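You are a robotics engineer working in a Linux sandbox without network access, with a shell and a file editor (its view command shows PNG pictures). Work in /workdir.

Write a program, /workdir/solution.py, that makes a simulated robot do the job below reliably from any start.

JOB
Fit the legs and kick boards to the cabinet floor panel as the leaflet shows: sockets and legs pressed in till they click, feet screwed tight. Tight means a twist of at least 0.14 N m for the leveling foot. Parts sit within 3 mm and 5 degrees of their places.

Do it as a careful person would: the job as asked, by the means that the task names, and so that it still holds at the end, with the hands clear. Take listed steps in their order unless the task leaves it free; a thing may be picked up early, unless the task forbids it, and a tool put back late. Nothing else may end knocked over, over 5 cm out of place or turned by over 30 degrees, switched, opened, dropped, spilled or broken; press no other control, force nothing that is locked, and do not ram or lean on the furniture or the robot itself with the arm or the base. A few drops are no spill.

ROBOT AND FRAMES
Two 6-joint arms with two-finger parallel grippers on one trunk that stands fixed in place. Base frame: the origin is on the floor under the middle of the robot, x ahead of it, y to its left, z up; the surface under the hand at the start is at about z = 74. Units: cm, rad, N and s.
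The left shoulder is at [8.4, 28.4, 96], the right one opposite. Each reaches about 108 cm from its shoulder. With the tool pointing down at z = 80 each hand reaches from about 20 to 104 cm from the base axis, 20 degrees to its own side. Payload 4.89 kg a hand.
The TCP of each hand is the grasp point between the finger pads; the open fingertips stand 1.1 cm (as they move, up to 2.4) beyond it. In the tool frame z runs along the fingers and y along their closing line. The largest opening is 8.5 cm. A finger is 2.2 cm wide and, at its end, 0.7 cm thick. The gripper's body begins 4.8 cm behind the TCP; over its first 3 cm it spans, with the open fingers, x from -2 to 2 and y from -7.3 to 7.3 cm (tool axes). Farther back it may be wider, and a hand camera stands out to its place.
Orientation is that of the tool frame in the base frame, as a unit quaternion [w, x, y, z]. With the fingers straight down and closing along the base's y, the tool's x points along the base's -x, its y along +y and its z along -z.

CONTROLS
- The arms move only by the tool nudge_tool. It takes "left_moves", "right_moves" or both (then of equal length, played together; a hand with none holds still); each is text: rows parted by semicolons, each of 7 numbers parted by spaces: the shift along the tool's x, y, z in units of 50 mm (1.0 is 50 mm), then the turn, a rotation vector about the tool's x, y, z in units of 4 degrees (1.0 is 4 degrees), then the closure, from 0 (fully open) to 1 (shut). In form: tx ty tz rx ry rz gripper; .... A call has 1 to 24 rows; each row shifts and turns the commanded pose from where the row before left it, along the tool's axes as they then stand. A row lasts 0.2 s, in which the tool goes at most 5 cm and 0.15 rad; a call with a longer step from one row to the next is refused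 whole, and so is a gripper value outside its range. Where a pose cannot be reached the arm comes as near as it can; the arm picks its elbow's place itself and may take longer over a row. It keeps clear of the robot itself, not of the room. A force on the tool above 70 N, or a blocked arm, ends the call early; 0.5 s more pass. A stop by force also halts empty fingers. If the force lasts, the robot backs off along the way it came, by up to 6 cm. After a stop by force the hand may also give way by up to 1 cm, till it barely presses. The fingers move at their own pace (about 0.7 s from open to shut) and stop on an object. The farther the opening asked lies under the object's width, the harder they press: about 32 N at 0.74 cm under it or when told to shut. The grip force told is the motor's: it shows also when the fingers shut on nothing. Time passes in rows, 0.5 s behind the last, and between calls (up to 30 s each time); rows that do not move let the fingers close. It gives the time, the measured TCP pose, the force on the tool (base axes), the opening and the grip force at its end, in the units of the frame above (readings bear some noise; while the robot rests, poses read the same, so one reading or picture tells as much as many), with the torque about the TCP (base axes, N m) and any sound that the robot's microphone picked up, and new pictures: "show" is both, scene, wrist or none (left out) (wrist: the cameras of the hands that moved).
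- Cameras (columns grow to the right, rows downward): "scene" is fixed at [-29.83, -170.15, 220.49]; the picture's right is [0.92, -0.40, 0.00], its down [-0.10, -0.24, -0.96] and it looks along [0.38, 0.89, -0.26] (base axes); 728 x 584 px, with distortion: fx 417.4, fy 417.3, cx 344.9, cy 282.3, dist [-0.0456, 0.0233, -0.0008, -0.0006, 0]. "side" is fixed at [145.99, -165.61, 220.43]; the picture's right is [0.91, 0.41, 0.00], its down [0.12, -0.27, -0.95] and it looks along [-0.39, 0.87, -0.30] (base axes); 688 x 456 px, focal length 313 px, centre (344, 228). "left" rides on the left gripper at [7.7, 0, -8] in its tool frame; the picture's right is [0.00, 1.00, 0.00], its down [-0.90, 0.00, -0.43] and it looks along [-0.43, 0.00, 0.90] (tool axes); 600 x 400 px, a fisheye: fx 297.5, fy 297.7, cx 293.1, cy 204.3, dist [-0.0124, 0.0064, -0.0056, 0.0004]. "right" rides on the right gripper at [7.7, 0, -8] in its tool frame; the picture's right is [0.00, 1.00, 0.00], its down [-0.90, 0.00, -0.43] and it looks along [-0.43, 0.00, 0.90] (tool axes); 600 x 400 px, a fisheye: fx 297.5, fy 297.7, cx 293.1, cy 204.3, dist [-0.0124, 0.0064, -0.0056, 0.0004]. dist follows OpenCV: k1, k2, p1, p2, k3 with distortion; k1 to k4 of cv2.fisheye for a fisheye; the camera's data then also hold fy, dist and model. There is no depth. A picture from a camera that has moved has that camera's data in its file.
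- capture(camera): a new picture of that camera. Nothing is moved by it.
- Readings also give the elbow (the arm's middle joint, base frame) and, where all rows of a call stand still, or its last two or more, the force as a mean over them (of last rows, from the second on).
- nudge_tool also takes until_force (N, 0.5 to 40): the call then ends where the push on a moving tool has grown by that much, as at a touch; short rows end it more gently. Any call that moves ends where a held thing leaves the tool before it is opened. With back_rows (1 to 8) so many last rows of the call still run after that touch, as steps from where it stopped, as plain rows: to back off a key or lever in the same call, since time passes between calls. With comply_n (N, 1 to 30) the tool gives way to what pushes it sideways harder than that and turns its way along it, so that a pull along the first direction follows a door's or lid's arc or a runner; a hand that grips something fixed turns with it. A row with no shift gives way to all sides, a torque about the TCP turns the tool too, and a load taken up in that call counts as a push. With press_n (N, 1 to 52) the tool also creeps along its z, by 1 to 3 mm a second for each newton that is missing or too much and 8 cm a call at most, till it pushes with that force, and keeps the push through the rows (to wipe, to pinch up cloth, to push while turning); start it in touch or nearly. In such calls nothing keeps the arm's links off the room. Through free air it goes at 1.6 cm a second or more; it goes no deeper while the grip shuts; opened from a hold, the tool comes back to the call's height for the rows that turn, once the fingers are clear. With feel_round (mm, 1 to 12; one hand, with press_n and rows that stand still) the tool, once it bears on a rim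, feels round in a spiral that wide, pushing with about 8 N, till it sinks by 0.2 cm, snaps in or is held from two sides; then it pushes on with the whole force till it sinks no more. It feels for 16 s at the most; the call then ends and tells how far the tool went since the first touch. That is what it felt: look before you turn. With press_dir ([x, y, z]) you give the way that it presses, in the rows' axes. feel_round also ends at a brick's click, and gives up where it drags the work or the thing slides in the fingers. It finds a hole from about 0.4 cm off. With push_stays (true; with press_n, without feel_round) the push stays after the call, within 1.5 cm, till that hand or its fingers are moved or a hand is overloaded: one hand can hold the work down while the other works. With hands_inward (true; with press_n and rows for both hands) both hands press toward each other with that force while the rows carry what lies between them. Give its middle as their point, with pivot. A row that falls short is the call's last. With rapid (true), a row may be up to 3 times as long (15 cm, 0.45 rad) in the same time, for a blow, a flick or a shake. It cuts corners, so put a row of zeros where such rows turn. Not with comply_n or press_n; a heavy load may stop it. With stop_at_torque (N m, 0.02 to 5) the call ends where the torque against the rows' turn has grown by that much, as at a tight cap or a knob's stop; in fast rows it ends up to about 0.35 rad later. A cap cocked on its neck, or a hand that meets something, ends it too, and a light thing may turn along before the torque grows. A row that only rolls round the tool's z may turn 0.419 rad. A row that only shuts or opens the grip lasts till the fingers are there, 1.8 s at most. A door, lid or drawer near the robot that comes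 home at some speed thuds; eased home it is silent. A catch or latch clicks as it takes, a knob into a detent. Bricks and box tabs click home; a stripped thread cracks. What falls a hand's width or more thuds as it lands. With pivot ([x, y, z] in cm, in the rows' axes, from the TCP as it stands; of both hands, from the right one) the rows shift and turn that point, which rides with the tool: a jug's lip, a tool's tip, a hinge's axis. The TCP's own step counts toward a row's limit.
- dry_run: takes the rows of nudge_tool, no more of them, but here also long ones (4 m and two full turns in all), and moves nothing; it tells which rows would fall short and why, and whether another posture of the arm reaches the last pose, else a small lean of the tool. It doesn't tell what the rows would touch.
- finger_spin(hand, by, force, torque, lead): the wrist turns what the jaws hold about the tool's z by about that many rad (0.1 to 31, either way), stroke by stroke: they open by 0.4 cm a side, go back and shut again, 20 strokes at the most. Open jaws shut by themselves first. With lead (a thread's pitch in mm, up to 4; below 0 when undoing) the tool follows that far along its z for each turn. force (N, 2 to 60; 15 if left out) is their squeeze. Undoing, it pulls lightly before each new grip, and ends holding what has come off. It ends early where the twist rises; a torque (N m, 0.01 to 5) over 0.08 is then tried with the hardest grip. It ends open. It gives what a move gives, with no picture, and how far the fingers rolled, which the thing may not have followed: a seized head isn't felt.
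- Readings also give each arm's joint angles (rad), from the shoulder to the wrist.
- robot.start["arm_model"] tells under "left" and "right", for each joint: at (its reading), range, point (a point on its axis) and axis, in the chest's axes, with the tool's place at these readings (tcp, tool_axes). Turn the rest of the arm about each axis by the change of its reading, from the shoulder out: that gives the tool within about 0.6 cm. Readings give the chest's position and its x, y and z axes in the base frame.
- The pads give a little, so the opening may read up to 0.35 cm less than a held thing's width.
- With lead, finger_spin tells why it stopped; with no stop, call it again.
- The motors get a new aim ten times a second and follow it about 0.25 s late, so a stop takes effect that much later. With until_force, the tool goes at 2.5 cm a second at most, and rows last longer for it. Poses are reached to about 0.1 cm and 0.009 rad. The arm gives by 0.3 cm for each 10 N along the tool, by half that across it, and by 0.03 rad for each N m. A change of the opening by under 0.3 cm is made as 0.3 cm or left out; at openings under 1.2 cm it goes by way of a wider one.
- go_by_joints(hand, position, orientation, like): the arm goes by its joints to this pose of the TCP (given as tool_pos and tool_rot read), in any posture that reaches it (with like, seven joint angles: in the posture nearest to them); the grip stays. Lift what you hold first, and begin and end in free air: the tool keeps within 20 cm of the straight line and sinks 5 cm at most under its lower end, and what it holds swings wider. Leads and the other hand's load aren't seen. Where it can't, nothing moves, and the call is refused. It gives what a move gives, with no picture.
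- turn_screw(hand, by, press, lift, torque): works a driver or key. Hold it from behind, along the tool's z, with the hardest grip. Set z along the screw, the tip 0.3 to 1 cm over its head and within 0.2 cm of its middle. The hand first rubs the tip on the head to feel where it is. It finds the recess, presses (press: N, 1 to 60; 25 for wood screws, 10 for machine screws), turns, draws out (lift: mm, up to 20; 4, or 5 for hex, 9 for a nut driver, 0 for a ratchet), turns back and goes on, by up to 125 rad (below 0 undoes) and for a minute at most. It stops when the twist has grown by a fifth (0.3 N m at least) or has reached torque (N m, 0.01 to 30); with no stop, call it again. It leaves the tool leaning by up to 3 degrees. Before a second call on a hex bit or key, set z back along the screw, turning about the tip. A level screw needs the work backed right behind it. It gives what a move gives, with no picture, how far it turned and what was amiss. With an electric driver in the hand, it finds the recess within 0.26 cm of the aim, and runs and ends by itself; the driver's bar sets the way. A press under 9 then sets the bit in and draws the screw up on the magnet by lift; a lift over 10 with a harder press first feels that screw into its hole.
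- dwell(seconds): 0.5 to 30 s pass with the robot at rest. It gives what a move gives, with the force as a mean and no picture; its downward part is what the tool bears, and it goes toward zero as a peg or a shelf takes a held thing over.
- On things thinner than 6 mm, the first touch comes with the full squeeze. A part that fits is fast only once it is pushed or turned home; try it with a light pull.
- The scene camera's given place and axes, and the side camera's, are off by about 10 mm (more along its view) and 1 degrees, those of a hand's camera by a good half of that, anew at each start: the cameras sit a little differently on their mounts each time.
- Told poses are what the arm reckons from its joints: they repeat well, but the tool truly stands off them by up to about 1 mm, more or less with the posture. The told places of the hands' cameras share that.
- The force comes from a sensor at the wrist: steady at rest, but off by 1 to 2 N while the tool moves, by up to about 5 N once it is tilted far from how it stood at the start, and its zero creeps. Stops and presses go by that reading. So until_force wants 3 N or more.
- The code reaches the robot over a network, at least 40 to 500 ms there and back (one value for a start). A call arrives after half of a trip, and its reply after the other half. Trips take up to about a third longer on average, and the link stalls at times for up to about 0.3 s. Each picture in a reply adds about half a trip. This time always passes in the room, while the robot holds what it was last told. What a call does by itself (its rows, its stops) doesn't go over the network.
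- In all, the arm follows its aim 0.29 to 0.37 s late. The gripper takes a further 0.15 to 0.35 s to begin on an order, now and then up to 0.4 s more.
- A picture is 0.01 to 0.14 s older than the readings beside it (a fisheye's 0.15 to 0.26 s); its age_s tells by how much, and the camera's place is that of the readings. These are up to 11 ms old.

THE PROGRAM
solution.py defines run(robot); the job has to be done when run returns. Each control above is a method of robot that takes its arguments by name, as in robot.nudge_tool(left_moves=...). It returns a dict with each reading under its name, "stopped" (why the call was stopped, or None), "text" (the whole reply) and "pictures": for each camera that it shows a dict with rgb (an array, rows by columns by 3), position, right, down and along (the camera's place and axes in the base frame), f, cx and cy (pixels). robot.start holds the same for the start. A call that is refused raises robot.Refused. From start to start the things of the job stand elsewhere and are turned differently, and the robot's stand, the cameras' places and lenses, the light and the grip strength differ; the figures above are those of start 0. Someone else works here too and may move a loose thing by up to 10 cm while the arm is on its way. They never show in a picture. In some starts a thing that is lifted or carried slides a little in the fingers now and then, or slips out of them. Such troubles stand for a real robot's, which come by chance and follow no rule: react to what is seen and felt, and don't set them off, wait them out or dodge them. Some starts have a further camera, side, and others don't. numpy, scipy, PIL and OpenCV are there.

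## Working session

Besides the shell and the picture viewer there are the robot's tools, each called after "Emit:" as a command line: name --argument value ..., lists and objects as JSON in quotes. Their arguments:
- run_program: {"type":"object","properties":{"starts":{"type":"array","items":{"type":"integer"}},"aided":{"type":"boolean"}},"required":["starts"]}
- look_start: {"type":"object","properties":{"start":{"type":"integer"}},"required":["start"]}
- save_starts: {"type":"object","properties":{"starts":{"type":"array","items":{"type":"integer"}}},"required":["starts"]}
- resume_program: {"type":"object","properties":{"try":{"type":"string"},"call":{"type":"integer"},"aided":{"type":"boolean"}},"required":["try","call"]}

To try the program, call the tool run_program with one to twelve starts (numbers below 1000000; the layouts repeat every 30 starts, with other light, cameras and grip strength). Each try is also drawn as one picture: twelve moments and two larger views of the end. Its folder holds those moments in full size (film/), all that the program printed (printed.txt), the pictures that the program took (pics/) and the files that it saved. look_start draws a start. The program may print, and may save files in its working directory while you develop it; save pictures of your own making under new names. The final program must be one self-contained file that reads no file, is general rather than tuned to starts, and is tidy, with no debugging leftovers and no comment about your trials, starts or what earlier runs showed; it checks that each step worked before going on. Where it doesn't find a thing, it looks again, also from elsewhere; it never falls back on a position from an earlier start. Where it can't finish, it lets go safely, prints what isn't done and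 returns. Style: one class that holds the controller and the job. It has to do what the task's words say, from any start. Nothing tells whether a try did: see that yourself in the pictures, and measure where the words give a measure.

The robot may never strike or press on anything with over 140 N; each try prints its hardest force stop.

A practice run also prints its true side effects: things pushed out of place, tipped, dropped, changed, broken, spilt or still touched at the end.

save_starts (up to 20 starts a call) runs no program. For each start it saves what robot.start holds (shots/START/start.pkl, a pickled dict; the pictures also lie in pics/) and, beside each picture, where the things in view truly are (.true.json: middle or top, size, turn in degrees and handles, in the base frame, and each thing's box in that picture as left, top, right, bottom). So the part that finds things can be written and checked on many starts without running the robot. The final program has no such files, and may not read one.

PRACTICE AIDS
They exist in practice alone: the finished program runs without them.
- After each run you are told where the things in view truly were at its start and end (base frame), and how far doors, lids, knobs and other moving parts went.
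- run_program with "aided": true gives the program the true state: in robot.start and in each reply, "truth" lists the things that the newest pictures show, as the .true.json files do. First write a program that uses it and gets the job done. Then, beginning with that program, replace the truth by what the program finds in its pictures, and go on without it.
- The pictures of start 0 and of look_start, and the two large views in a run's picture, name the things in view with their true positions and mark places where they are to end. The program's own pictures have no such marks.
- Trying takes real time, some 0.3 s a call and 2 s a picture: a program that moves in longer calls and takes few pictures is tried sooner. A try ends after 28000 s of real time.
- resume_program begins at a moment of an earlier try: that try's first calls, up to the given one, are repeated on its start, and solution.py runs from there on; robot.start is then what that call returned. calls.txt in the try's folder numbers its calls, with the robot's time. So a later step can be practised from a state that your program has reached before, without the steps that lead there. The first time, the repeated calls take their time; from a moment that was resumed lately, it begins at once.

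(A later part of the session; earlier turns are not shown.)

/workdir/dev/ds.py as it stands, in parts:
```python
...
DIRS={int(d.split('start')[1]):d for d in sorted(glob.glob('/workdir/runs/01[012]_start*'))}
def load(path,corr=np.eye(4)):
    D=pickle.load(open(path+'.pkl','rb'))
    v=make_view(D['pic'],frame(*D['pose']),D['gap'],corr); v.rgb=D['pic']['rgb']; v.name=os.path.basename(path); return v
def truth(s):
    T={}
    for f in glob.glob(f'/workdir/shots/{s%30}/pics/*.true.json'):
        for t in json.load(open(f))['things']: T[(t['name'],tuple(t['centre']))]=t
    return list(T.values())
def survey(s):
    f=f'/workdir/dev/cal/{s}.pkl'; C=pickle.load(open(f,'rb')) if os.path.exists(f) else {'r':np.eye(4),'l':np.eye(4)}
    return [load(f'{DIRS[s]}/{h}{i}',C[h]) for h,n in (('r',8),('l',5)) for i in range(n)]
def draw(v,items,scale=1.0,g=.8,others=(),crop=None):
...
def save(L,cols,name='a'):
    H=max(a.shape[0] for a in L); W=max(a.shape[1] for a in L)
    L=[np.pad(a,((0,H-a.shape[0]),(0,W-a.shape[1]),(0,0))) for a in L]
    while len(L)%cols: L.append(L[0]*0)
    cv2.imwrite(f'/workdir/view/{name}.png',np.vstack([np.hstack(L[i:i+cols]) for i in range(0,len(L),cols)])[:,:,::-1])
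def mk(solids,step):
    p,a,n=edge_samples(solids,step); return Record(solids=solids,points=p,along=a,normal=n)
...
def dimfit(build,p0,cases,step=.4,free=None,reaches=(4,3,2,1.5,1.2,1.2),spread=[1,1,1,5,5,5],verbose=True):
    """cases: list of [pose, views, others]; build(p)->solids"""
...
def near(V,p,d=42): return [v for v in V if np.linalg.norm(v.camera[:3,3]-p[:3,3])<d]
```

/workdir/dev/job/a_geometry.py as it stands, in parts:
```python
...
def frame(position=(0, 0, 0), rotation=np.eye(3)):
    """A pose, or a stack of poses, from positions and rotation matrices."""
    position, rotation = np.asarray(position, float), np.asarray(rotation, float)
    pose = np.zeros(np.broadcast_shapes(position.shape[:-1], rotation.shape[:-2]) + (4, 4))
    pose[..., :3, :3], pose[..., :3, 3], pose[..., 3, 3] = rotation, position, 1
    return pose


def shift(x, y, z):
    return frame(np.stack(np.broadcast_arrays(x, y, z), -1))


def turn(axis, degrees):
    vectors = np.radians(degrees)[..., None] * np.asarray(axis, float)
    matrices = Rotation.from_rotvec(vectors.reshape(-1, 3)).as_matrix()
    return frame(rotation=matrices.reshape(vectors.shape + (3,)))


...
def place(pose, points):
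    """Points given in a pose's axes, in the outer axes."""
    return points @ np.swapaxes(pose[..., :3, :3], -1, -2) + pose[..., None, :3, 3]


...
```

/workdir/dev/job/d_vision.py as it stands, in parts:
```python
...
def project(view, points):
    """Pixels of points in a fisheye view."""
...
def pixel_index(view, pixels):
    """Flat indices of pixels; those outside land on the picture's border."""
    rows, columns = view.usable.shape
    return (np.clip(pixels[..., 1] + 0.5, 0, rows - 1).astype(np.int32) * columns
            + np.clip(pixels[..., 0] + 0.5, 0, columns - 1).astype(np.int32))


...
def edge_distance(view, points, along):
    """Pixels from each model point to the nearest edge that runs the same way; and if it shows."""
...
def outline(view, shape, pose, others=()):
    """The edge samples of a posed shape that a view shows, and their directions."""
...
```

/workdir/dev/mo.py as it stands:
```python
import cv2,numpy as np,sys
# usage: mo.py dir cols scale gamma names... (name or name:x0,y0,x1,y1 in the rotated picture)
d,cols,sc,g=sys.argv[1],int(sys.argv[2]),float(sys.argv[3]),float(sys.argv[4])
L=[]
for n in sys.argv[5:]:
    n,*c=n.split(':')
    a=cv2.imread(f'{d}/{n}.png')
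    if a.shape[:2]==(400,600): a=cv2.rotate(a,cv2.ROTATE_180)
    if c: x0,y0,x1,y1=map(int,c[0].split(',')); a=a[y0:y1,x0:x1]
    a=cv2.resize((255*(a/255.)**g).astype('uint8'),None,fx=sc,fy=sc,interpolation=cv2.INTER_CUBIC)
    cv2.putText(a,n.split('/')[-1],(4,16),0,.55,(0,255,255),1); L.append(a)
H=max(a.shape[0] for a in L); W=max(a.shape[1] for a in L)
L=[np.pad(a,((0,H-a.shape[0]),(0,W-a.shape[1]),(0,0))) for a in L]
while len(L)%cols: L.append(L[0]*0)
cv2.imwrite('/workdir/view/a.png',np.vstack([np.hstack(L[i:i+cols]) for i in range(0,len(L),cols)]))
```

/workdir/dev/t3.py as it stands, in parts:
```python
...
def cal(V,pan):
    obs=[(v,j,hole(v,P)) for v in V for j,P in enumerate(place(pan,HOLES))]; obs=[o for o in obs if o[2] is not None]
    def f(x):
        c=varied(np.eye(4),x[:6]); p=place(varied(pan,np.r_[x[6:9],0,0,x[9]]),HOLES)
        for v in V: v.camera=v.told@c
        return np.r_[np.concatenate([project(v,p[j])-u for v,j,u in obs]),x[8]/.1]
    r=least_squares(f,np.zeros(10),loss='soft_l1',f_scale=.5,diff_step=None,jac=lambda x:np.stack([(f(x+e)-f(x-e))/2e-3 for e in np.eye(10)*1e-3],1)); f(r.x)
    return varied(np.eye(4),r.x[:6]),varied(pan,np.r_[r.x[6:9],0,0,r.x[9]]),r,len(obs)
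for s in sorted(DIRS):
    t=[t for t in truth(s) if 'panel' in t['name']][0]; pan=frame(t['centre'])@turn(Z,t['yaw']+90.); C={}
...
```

View /workdir/view/a.png

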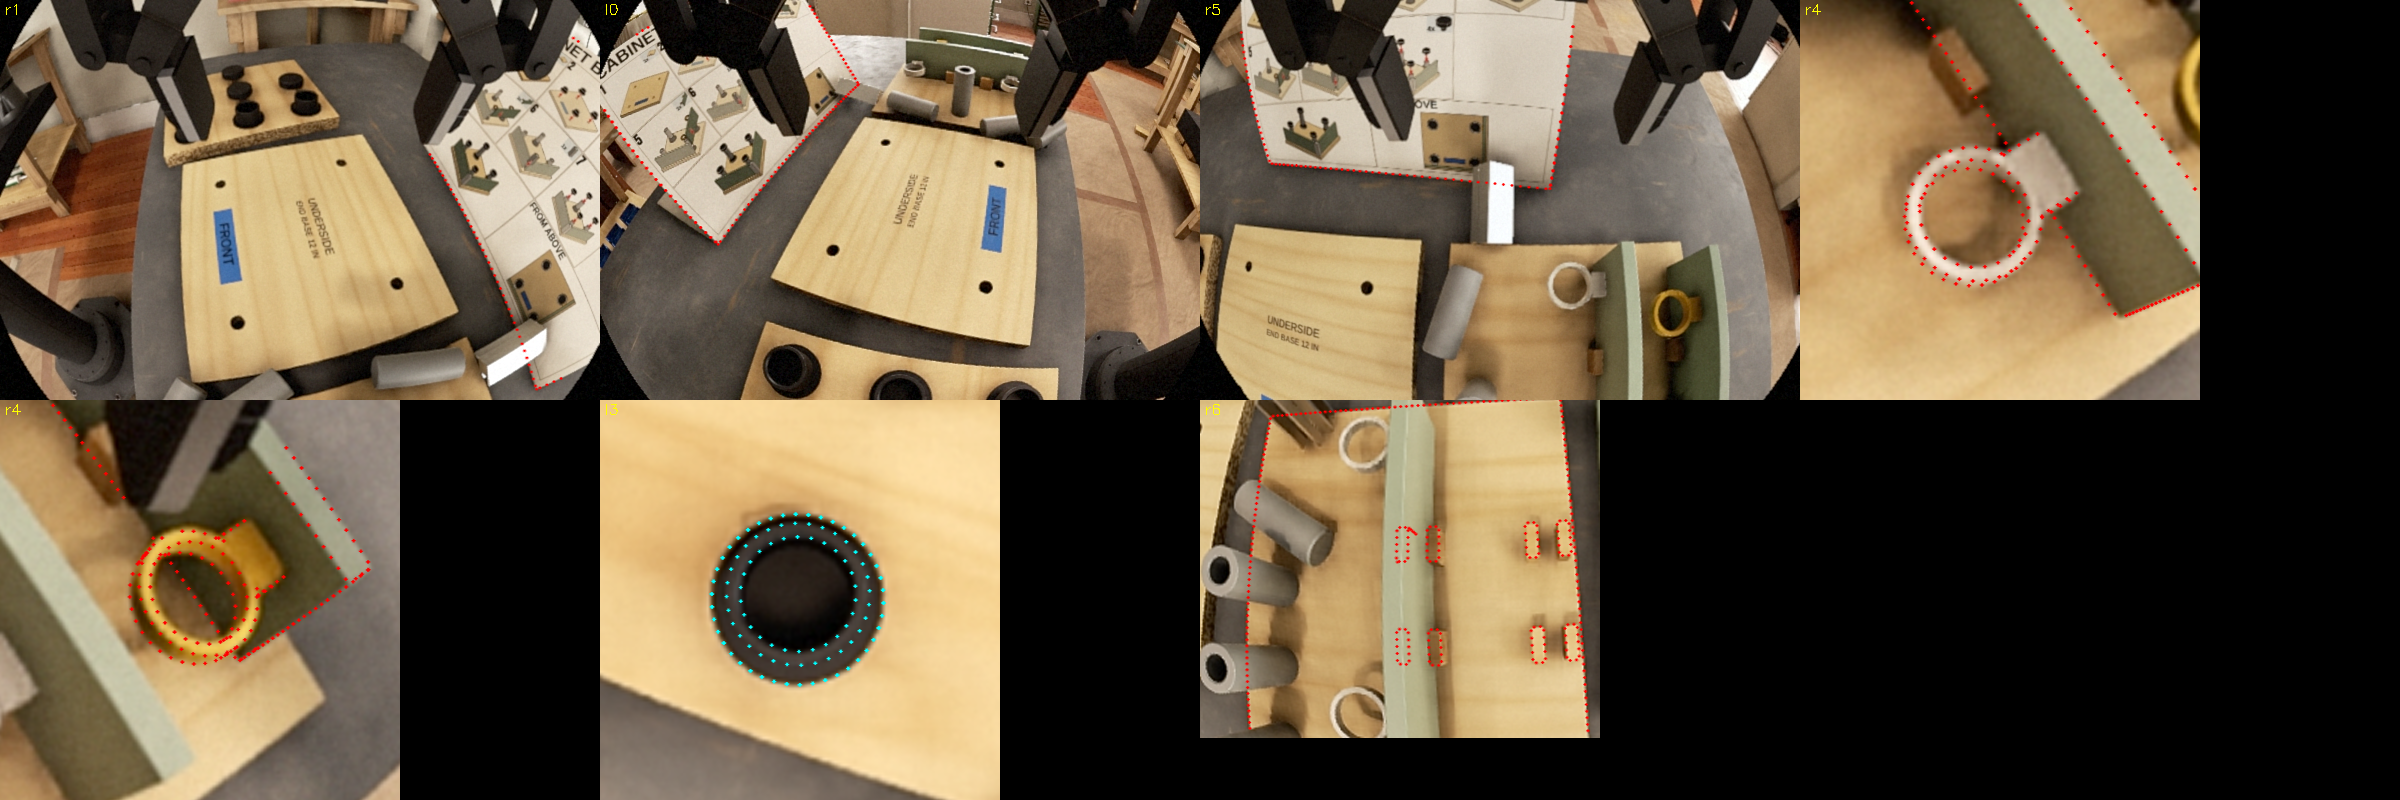

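```bash
cd /workdir && cat > dev/t7.py <<'E'
exec(open('/workdir/dev/ds.py').read())
L=[]
for s,p,vs in ((1,[58.6,31.8,76.4],(10,11)),(5,[60.3,39.9,75.9],(10,11)),(18,[66.6,27.7,75.7],(10,11,12)),(18,[64.9,19,76],(10,11)),(17,[60.7,22.1,76.1],(10,11,9))):
    V=survey(s)
    for i in vs: L.append(draw(V[i],[],3,.5,crop=(p,130)))
for s,p,vs in ((18,[100.8,-31.5,78.2],(3,5,7)),(9,[98.5,-25.6,75.3],(3,5,7)),(10,[99.6,-41.1,75.3],(5,6,7)),(6,[95.7,-29.8,75.5],(3,5,7))):
    V=survey(s)
    for i in vs: L.append(draw(V[i],[],2.5,.8,crop=(p,130)))
save(L,6)
E
python3 dev/t7.py && python3 dev/mo.py runs 5 1.1 0.7 008_start22/c0:130,20,470,340 008_start22/c1:130,20,470,340 008_start22/c2:130,20,470,340 008_start22/c3:130,20,470,340 008_start22/c4:130,20,470,340 && cp view/a.png view/b.png && python3 dev/t7.py; ls runs/006_start0 runs/005_start0 | grep png | tr '\n' ' '
```

```text
film.png g0.png g1.png g2.png g3.png g4.png g5.png g6.png p0.png p1.png p2.png p3.png p4.png s0.png s1.png s2.png s3.png f0.png f1.png f2.png f3.png film.png g0.png g1.png g2.png h0.png h1.png h2.png h3.png 
```

View /workdir/view/a.png

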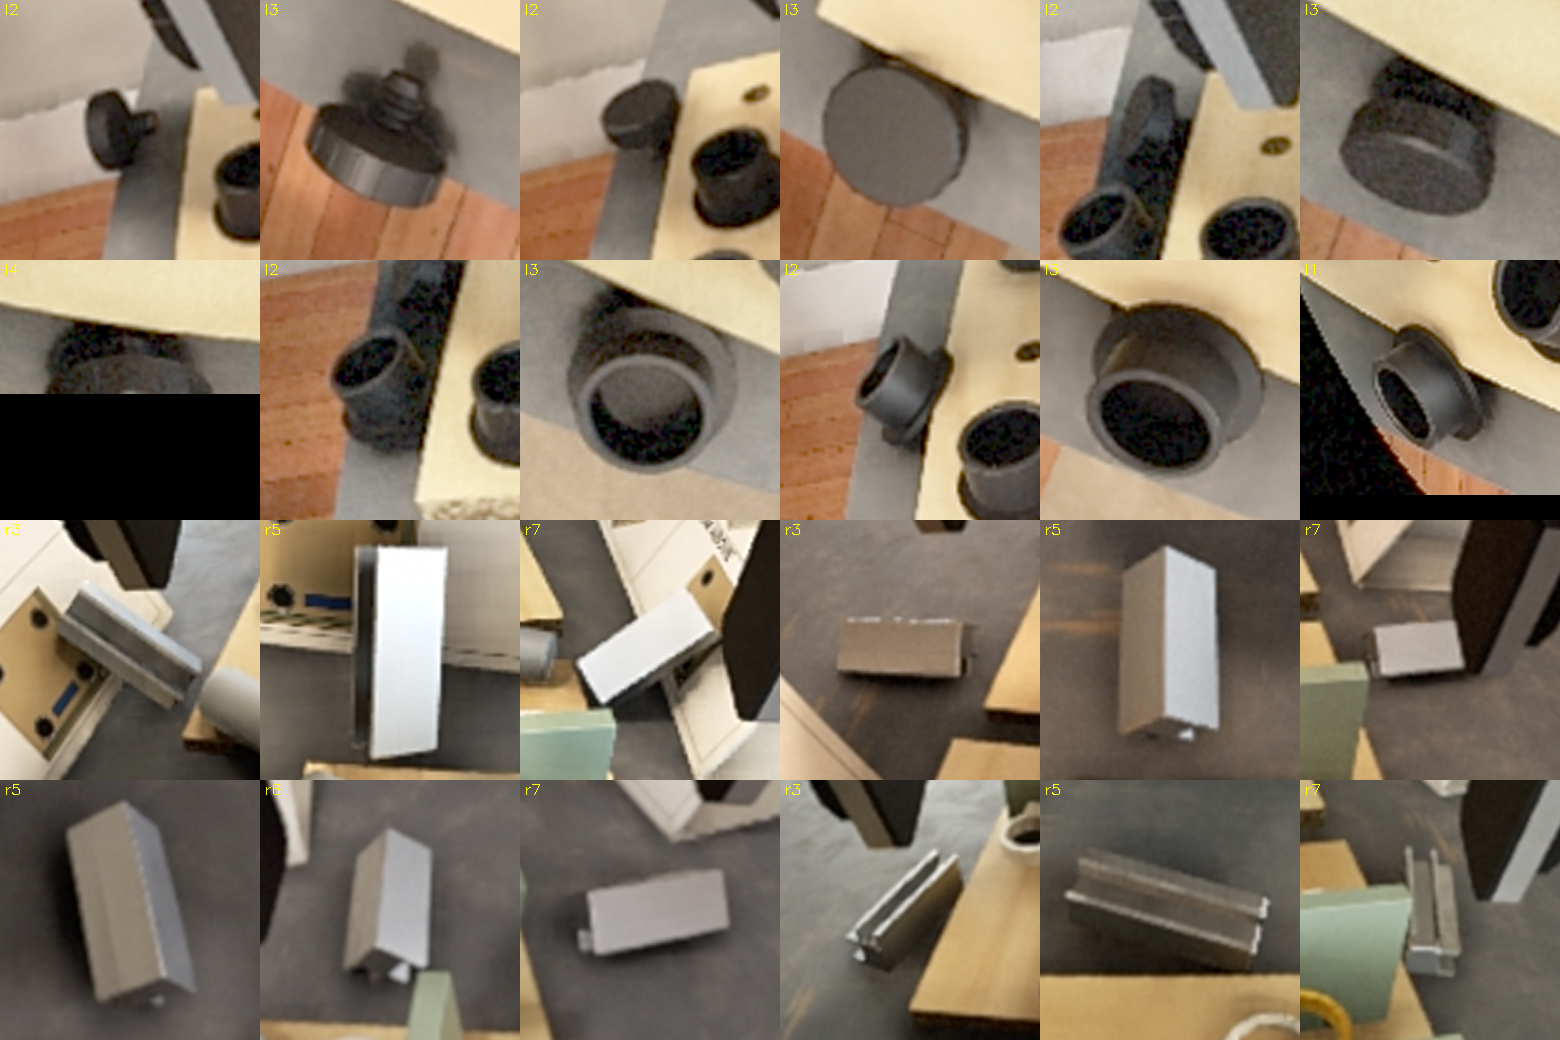

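View /workdir/view/b.png

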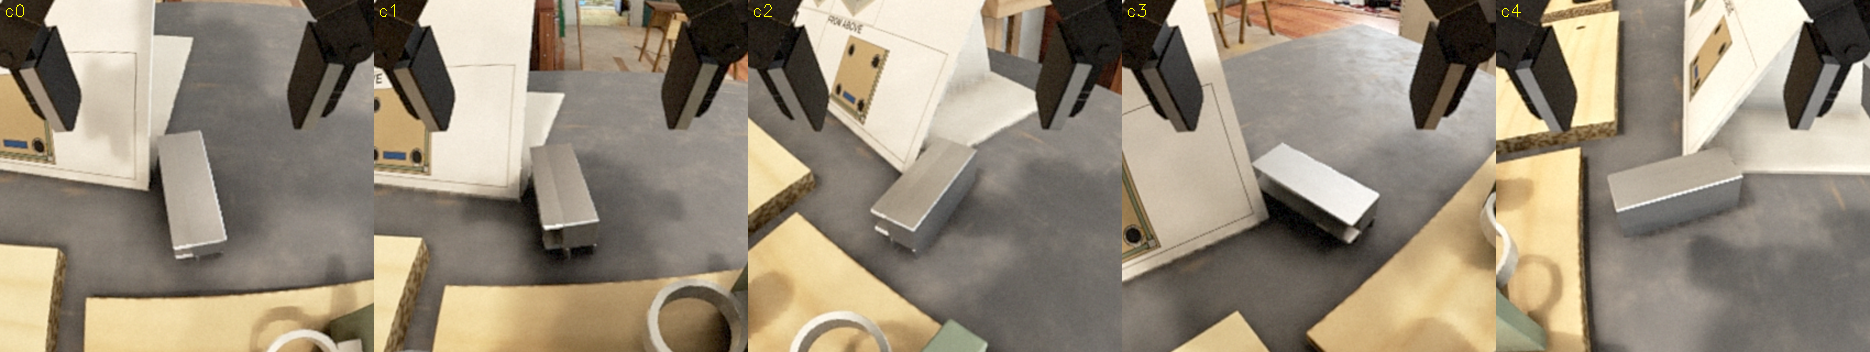

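```bash
cd /workdir && cat > dev/t8.py <<'E'
exec(open('/workdir/dev/ds.py').read())
L=[]
for i in range(6):
    v=load(f'runs/008_start22/c{i}'); L.append(draw(v,[],4,.8,crop=([98,-32,76],290)))
save(L,3)
E
python3 dev/t8.py
```

```text
(no output)
```

View /workdir/view/a.png

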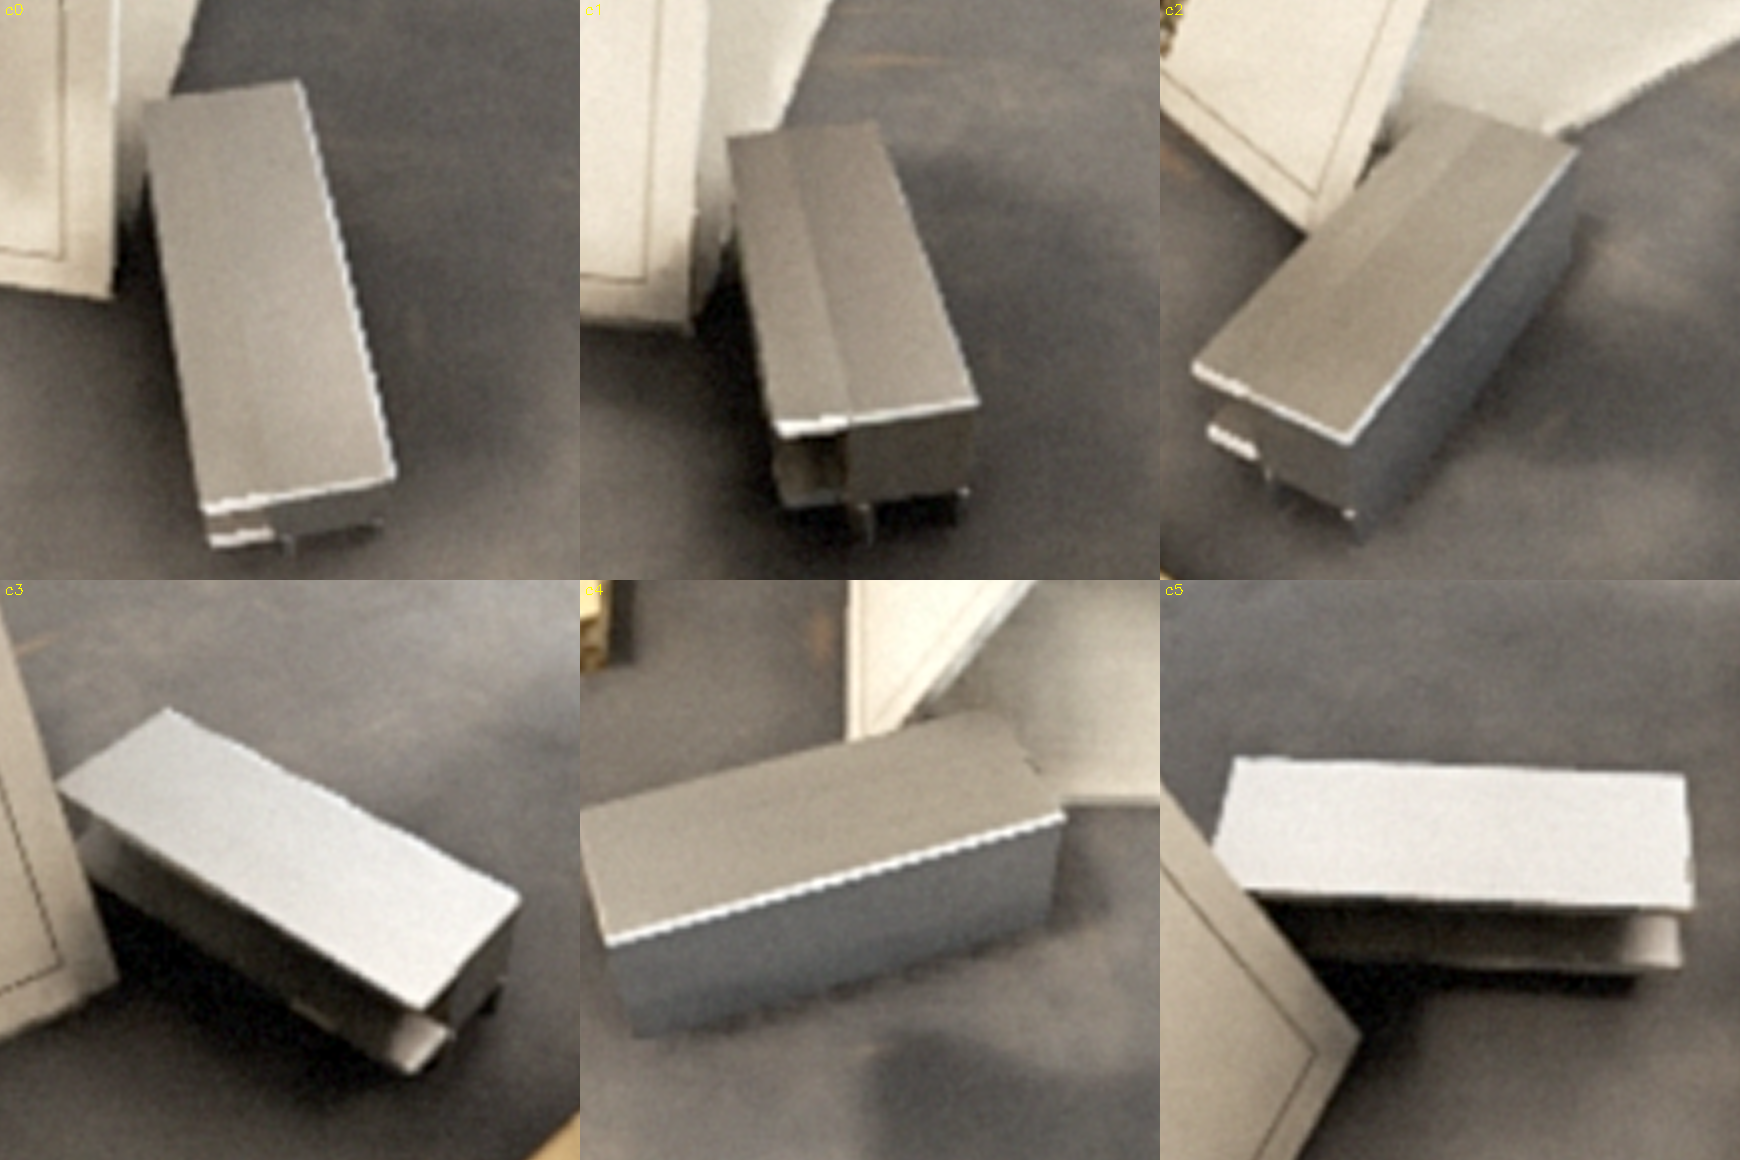

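```bash
cd /workdir && python3 dev/mo.py runs 4 1.5 0.55 005_start0/g0:150,0,450,300 005_start0/g1:150,0,450,300 005_start0/g3:150,0,450,300 005_start0/g5:150,0,450,300 006_start0/g1:150,0,450,300 006_start0/f0:150,0,450,300 006_start0/f2:150,0,450,300 006_start0/h0:150,0,450,300 && echo ok
```

```text
ok
```

View /workdir/view/a.png

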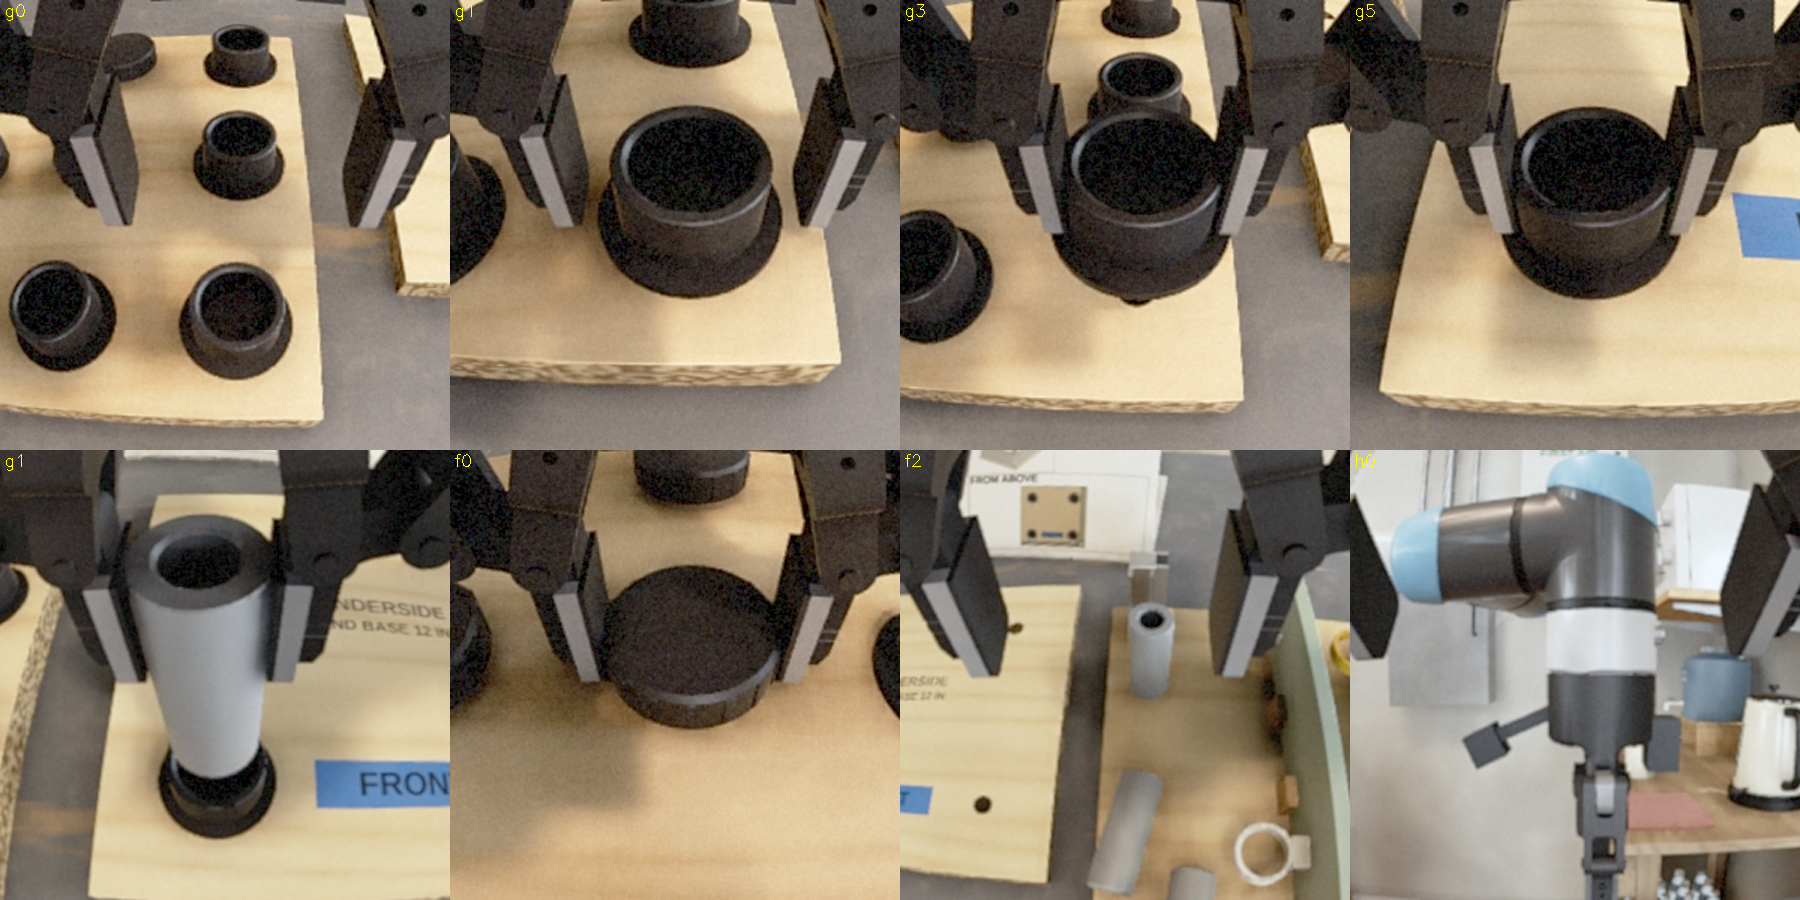

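```bash
cd /workdir && cat > dev/t9.py <<'E'
exec(open('/workdir/dev/t3.py').read().split('for s in sorted')[0])
pan=frame([81.2,-9.9,74.9])@turn(Z,-2.)
CL=cal([load(f'runs/005_start0/p{i}') for i in range(5)],pan)[0]; CR=cal([load(f'runs/004_start0/p{i}') for i in range(6)],pan)[0]
pickle.dump(dict(l=CL,r=CR),open('dev/cal/0.pkl','wb'))
V=[load(f'runs/005_start0/{n}',CL) for n in 's0 s1 s2 s3 g0 g1'.split()]
def T(s,name): return [t for t in truth(s) if name in t['name']]
def P(t,dy=0): return frame(t['centre'])@turn(Z,t['yaw']+dy+0.)
c=[[P(t),near(V,P(t),30),()] for t in T(0,'socket')]
p,sh=dimfit(lambda p:[rod(p[0],(-.7,p[1])),rod(p[2],(p[1],p[3]),p[4])],[2.7,-.4,2.05,1.8,1.7],c,step=.25,spread=[.3,.3,.02,.1,.1,1]); print([k[0][:3,3] for k in c])
L=[draw(V[5],[(sh,c[0][0])],3,.5,crop=(c[0][0][:3,3],250)),draw(V[1],[(sh,k[0]) for k in c],3,.5,crop=(c[0][0][:3,3],250))]
V6=[load('runs/006_start0/f0',CL)]
c=[[P(t),near(V[:5],P(t),30),()] for t in T(0,'foot')]
p,sh=dimfit(lambda p:[rod(p[0],(p[1],p[2])),rod(p[3],(p[2],p[4]))],[2.4,.5,1.65,2.2,1.85],c,step=.25,spread=[.3,.3,.02,.1,.1,1]); print([k[0][:3,3] for k in c])
L.append(draw(V[1],[(sh,k[0]) for k in c],3,.5,crop=(c[1][0][:3,3],250)))
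V=survey(1); foot=lambda p:[rod(2.4,(p[0],1.65)),rod(2.2,(1.65,1.85)),rod(p[1],(p[2],p[0])),rod(p[3],(p[4],p[2]))]
best=[]
for a in range(0,360,10):
    q=frame([58.6,31.8,76.4])@turn(Z,float(a))@turn(Y,93.); sh=mk(foot([.5,1.0,0,.75,-1.85]),.3); best.append((np.exp(-edge_distance(V[11],*outline(V[11],sh,q))[0]**2/4).mean(),a,q))
q=max(best,key=lambda b:b[0])[2]; c=[[q,[V[10],V[11]],()]]
p,sh=dimfit(foot,[.5,1.0,0,.75,-1.85],c,.25,spread=[.1,.1,.1,5,5,5]); L.append(draw(V[11],[(sh,c[0][0])],6,.5,crop=(q[:3,3],250)))
save(L,4)
E
python3 dev/t9.py
```

```text
[2.714, -0.693, 2.061, 1.724, 1.627] sd [0.003, 0.011, 0.003, 0.009, 0.004] rms 0.38
[array([64.93, 14.72, 77.17]), array([74.95, 14.65, 77.15]), array([85.03, 14.6 , 77.1 ]), array([64.97, 23.22, 77.18])]
[2.415, 0.398, 1.642, 2.25, 1.857] sd [0.004, 0.02, 0.017, 0.006, 0.016] rms 0.37
[array([75.01, 23.15, 76.48]), array([85.03, 23.04, 76.5 ]), array([65.05, 31.76, 76.49]), array([75.1 , 31.67, 76.5 ])]
[0.388, 1.081, -0.408, 0.733, -1.931] sd [0.027, 0.085, 0.053, 0.043, 0.041] rms 0.33
```

View /workdir/view/a.png

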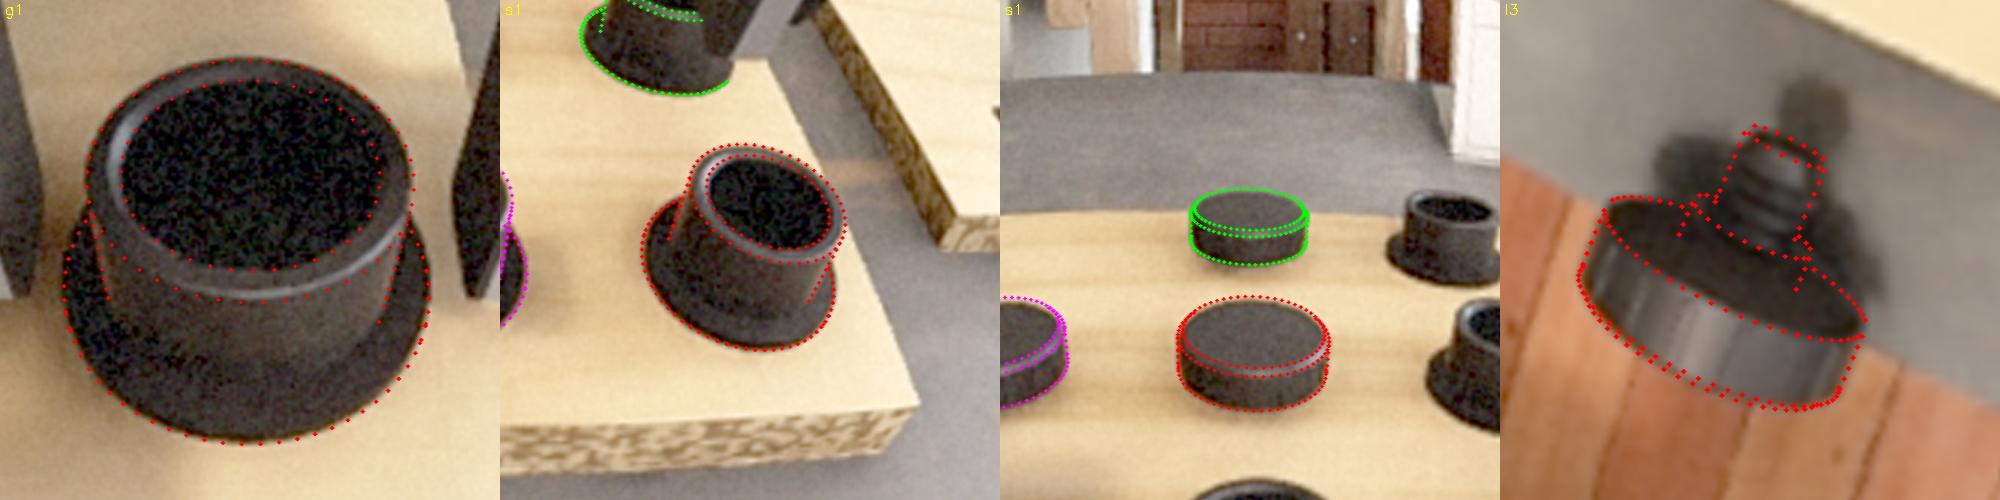

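```bash
cd /workdir && cat > dev/t10.py <<'E'
exec(open('/workdir/dev/ds.py').read())
rows={}
for s in sorted(DIRS):
    V=survey(s); TT=truth(s); C=pickle.load(open(f'dev/cal/{s}.pkl','rb')); pan=C['panr']
    def col(v,P): 
        i=pixel_index(v,project(v,np.array(P,float))); return v.image.reshape(-1,3)[i][v.usable.flat[i]&(np.linalg.norm(P-v.camera[:3,3],axis=-1)<45)]
    g=np.array([[x,y,.9] for x in (-12,-5,8,12) for y in (-12,-6,0,6,12)])
    for h in 'rl':
        W=[v for v in V if v.name[0]==h]; wood=np.median(np.concatenate([col(v,place(pan,g)) for v in W]),0)
        per=[np.median(col(v,place(pan,g)),0)[0] for v in W if len(col(v,place(pan,g)))>3]
        if s in (1,2,5,10,13,17): print(s,h,wood,np.array(per).round())
        for v in W:
            def add(n,P): rows.setdefault(n,[]).append(np.log((col(v,np.array(P))+4)/(wood+4)))
            add('wood',place(pan,g)); add('tape',place(pan,np.array([[-8.5,y,.9] for y in (-4,4)]))); add('table',place(pan,np.array([[x,y,-.9] for x in (-16,16.5) for y in (-8,0,8)])))
            for t in TT:
                n=t['name']; c=np.array(t['centre'])
                if 'board' in n and t['tilt']==0:
                    p=frame(c)@turn(Z,t['yaw']+0.)@shift(0,-2.6,0); add('board',place(p,np.array([[x,0,z] for x in (-8,0,8) for z in (1,3.5)])))
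                    if v.name in('r4','r5') and 'front' in n: add('white',place(p,np.array([[x,5.65,-.6] for x in (-8.165,10.835)])))
                    if v.name in('r6',) and 'side' in n: add('yellow',place(p,np.array([[x,5.65,1.2] for x in (-9.86,7.14)])))
                elif 'socket' in n or 'foot' in n: add('black',[c+[0,0,.5]])
                elif 'leg' in n and v.name not in('r7','r6'): add('leg',[c])
                elif 'conn' in n and v.name not in('r7','r6'): add('conn',[c])
for n,r in rows.items():
    r=np.concatenate(r); F=np.c_[r[:,1],r[:,0]-r[:,1],r[:,2]-r[:,1]]; print(n,len(r),*[np.percentile(F[:,k],[3,15,50,85,97]) for k in range(3)])
E
python3 dev/t10.py
```

```text
1 r [226.72 196.   140.09] [241. 225. 228. 222. 224. 255.]
1 l [243.32 212.9  154.96] [247. 224. 233. 255. 255.]
2 r [212.78 188.94 131.44] [197. 215. 224. 209. 210. 208.]
2 l [200.23 176.01 121.78] [204. 216. 200. 188. 198.]
5 r [215.98 181.79 124.36] [230. 217. 206. 208. 218. 208.]
5 l [234.66 206.8  149.89] [234. 234. 236. 240. 234.]
10 r [203.01 178.27 131.32] [206. 193. 214. 213. 203. 199.]
10 l [205.43 190.37 148.17] [207. 209. 187. 209. 194.]
13 r [209.01 180.41 124.84] [228. 213. 201. 201. 242. 208.]
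13 l [229.69 202.97 142.39] [233. 228. 221. 229. 236.]
17 r [228.98 201.13 135.97] [221. 237. 228. 219. 246. 227.]
17 l [243.68 217.16 158.28] [254. 240. 225. 238. 252.]
wood 2191 [-0.32 -0.11  0.    0.06  0.12] [-0.03 -0.02  0.    0.03  0.09] [-0.14 -0.07 -0.    0.04  0.07]
tape 243 [-0.71 -0.66 -0.59 -0.52 -0.47] [-0.77 -0.72 -0.66 -0.63 -0.61] [0.71 0.73 0.77 0.87 0.95]
table 498 [-1.88 -1.43 -0.92 -0.68 -0.56] [-0.11 -0.06 -0.02  0.01  0.08] [0.1  0.17 0.21 0.27 0.32]
board 652 [-1.66 -1.03 -0.36 -0.04  0.05] [-0.27 -0.2  -0.15 -0.05  0.06] [-0.51 -0.14  0.11  0.19  0.26]
conn 56 [-1.8  -1.23 -0.8  -0.34  0.1 ] [-0.18 -0.08  0.06  0.18  0.23] [-0.33 -0.18  0.04  0.28  0.4 ]
black 471 [-3.7  -3.49 -2.82 -2.08 -1.73] [-0.17 -0.06  0.05  0.14  0.2 ] [0.01 0.08 0.18 0.31 0.44]
leg 249 [-1.53 -1.32 -0.66 -0.23 -0.11] [-0.11 -0.07 -0.04  0.06  0.13] [-0.07  0.02  0.21  0.26  0.31]
white 42 [-0.55 -0.42 -0.08  0.08  0.19] [-0.12 -0.07 -0.04  0.01  0.1 ] [0.   0.1  0.19 0.25 0.27]
yellow 22 [-0.57 -0.4  -0.15 -0.07 -0.01] [0.04 0.08 0.12 0.18 0.22] [-1.05 -0.9  -0.73 -0.45 -0.38]
```

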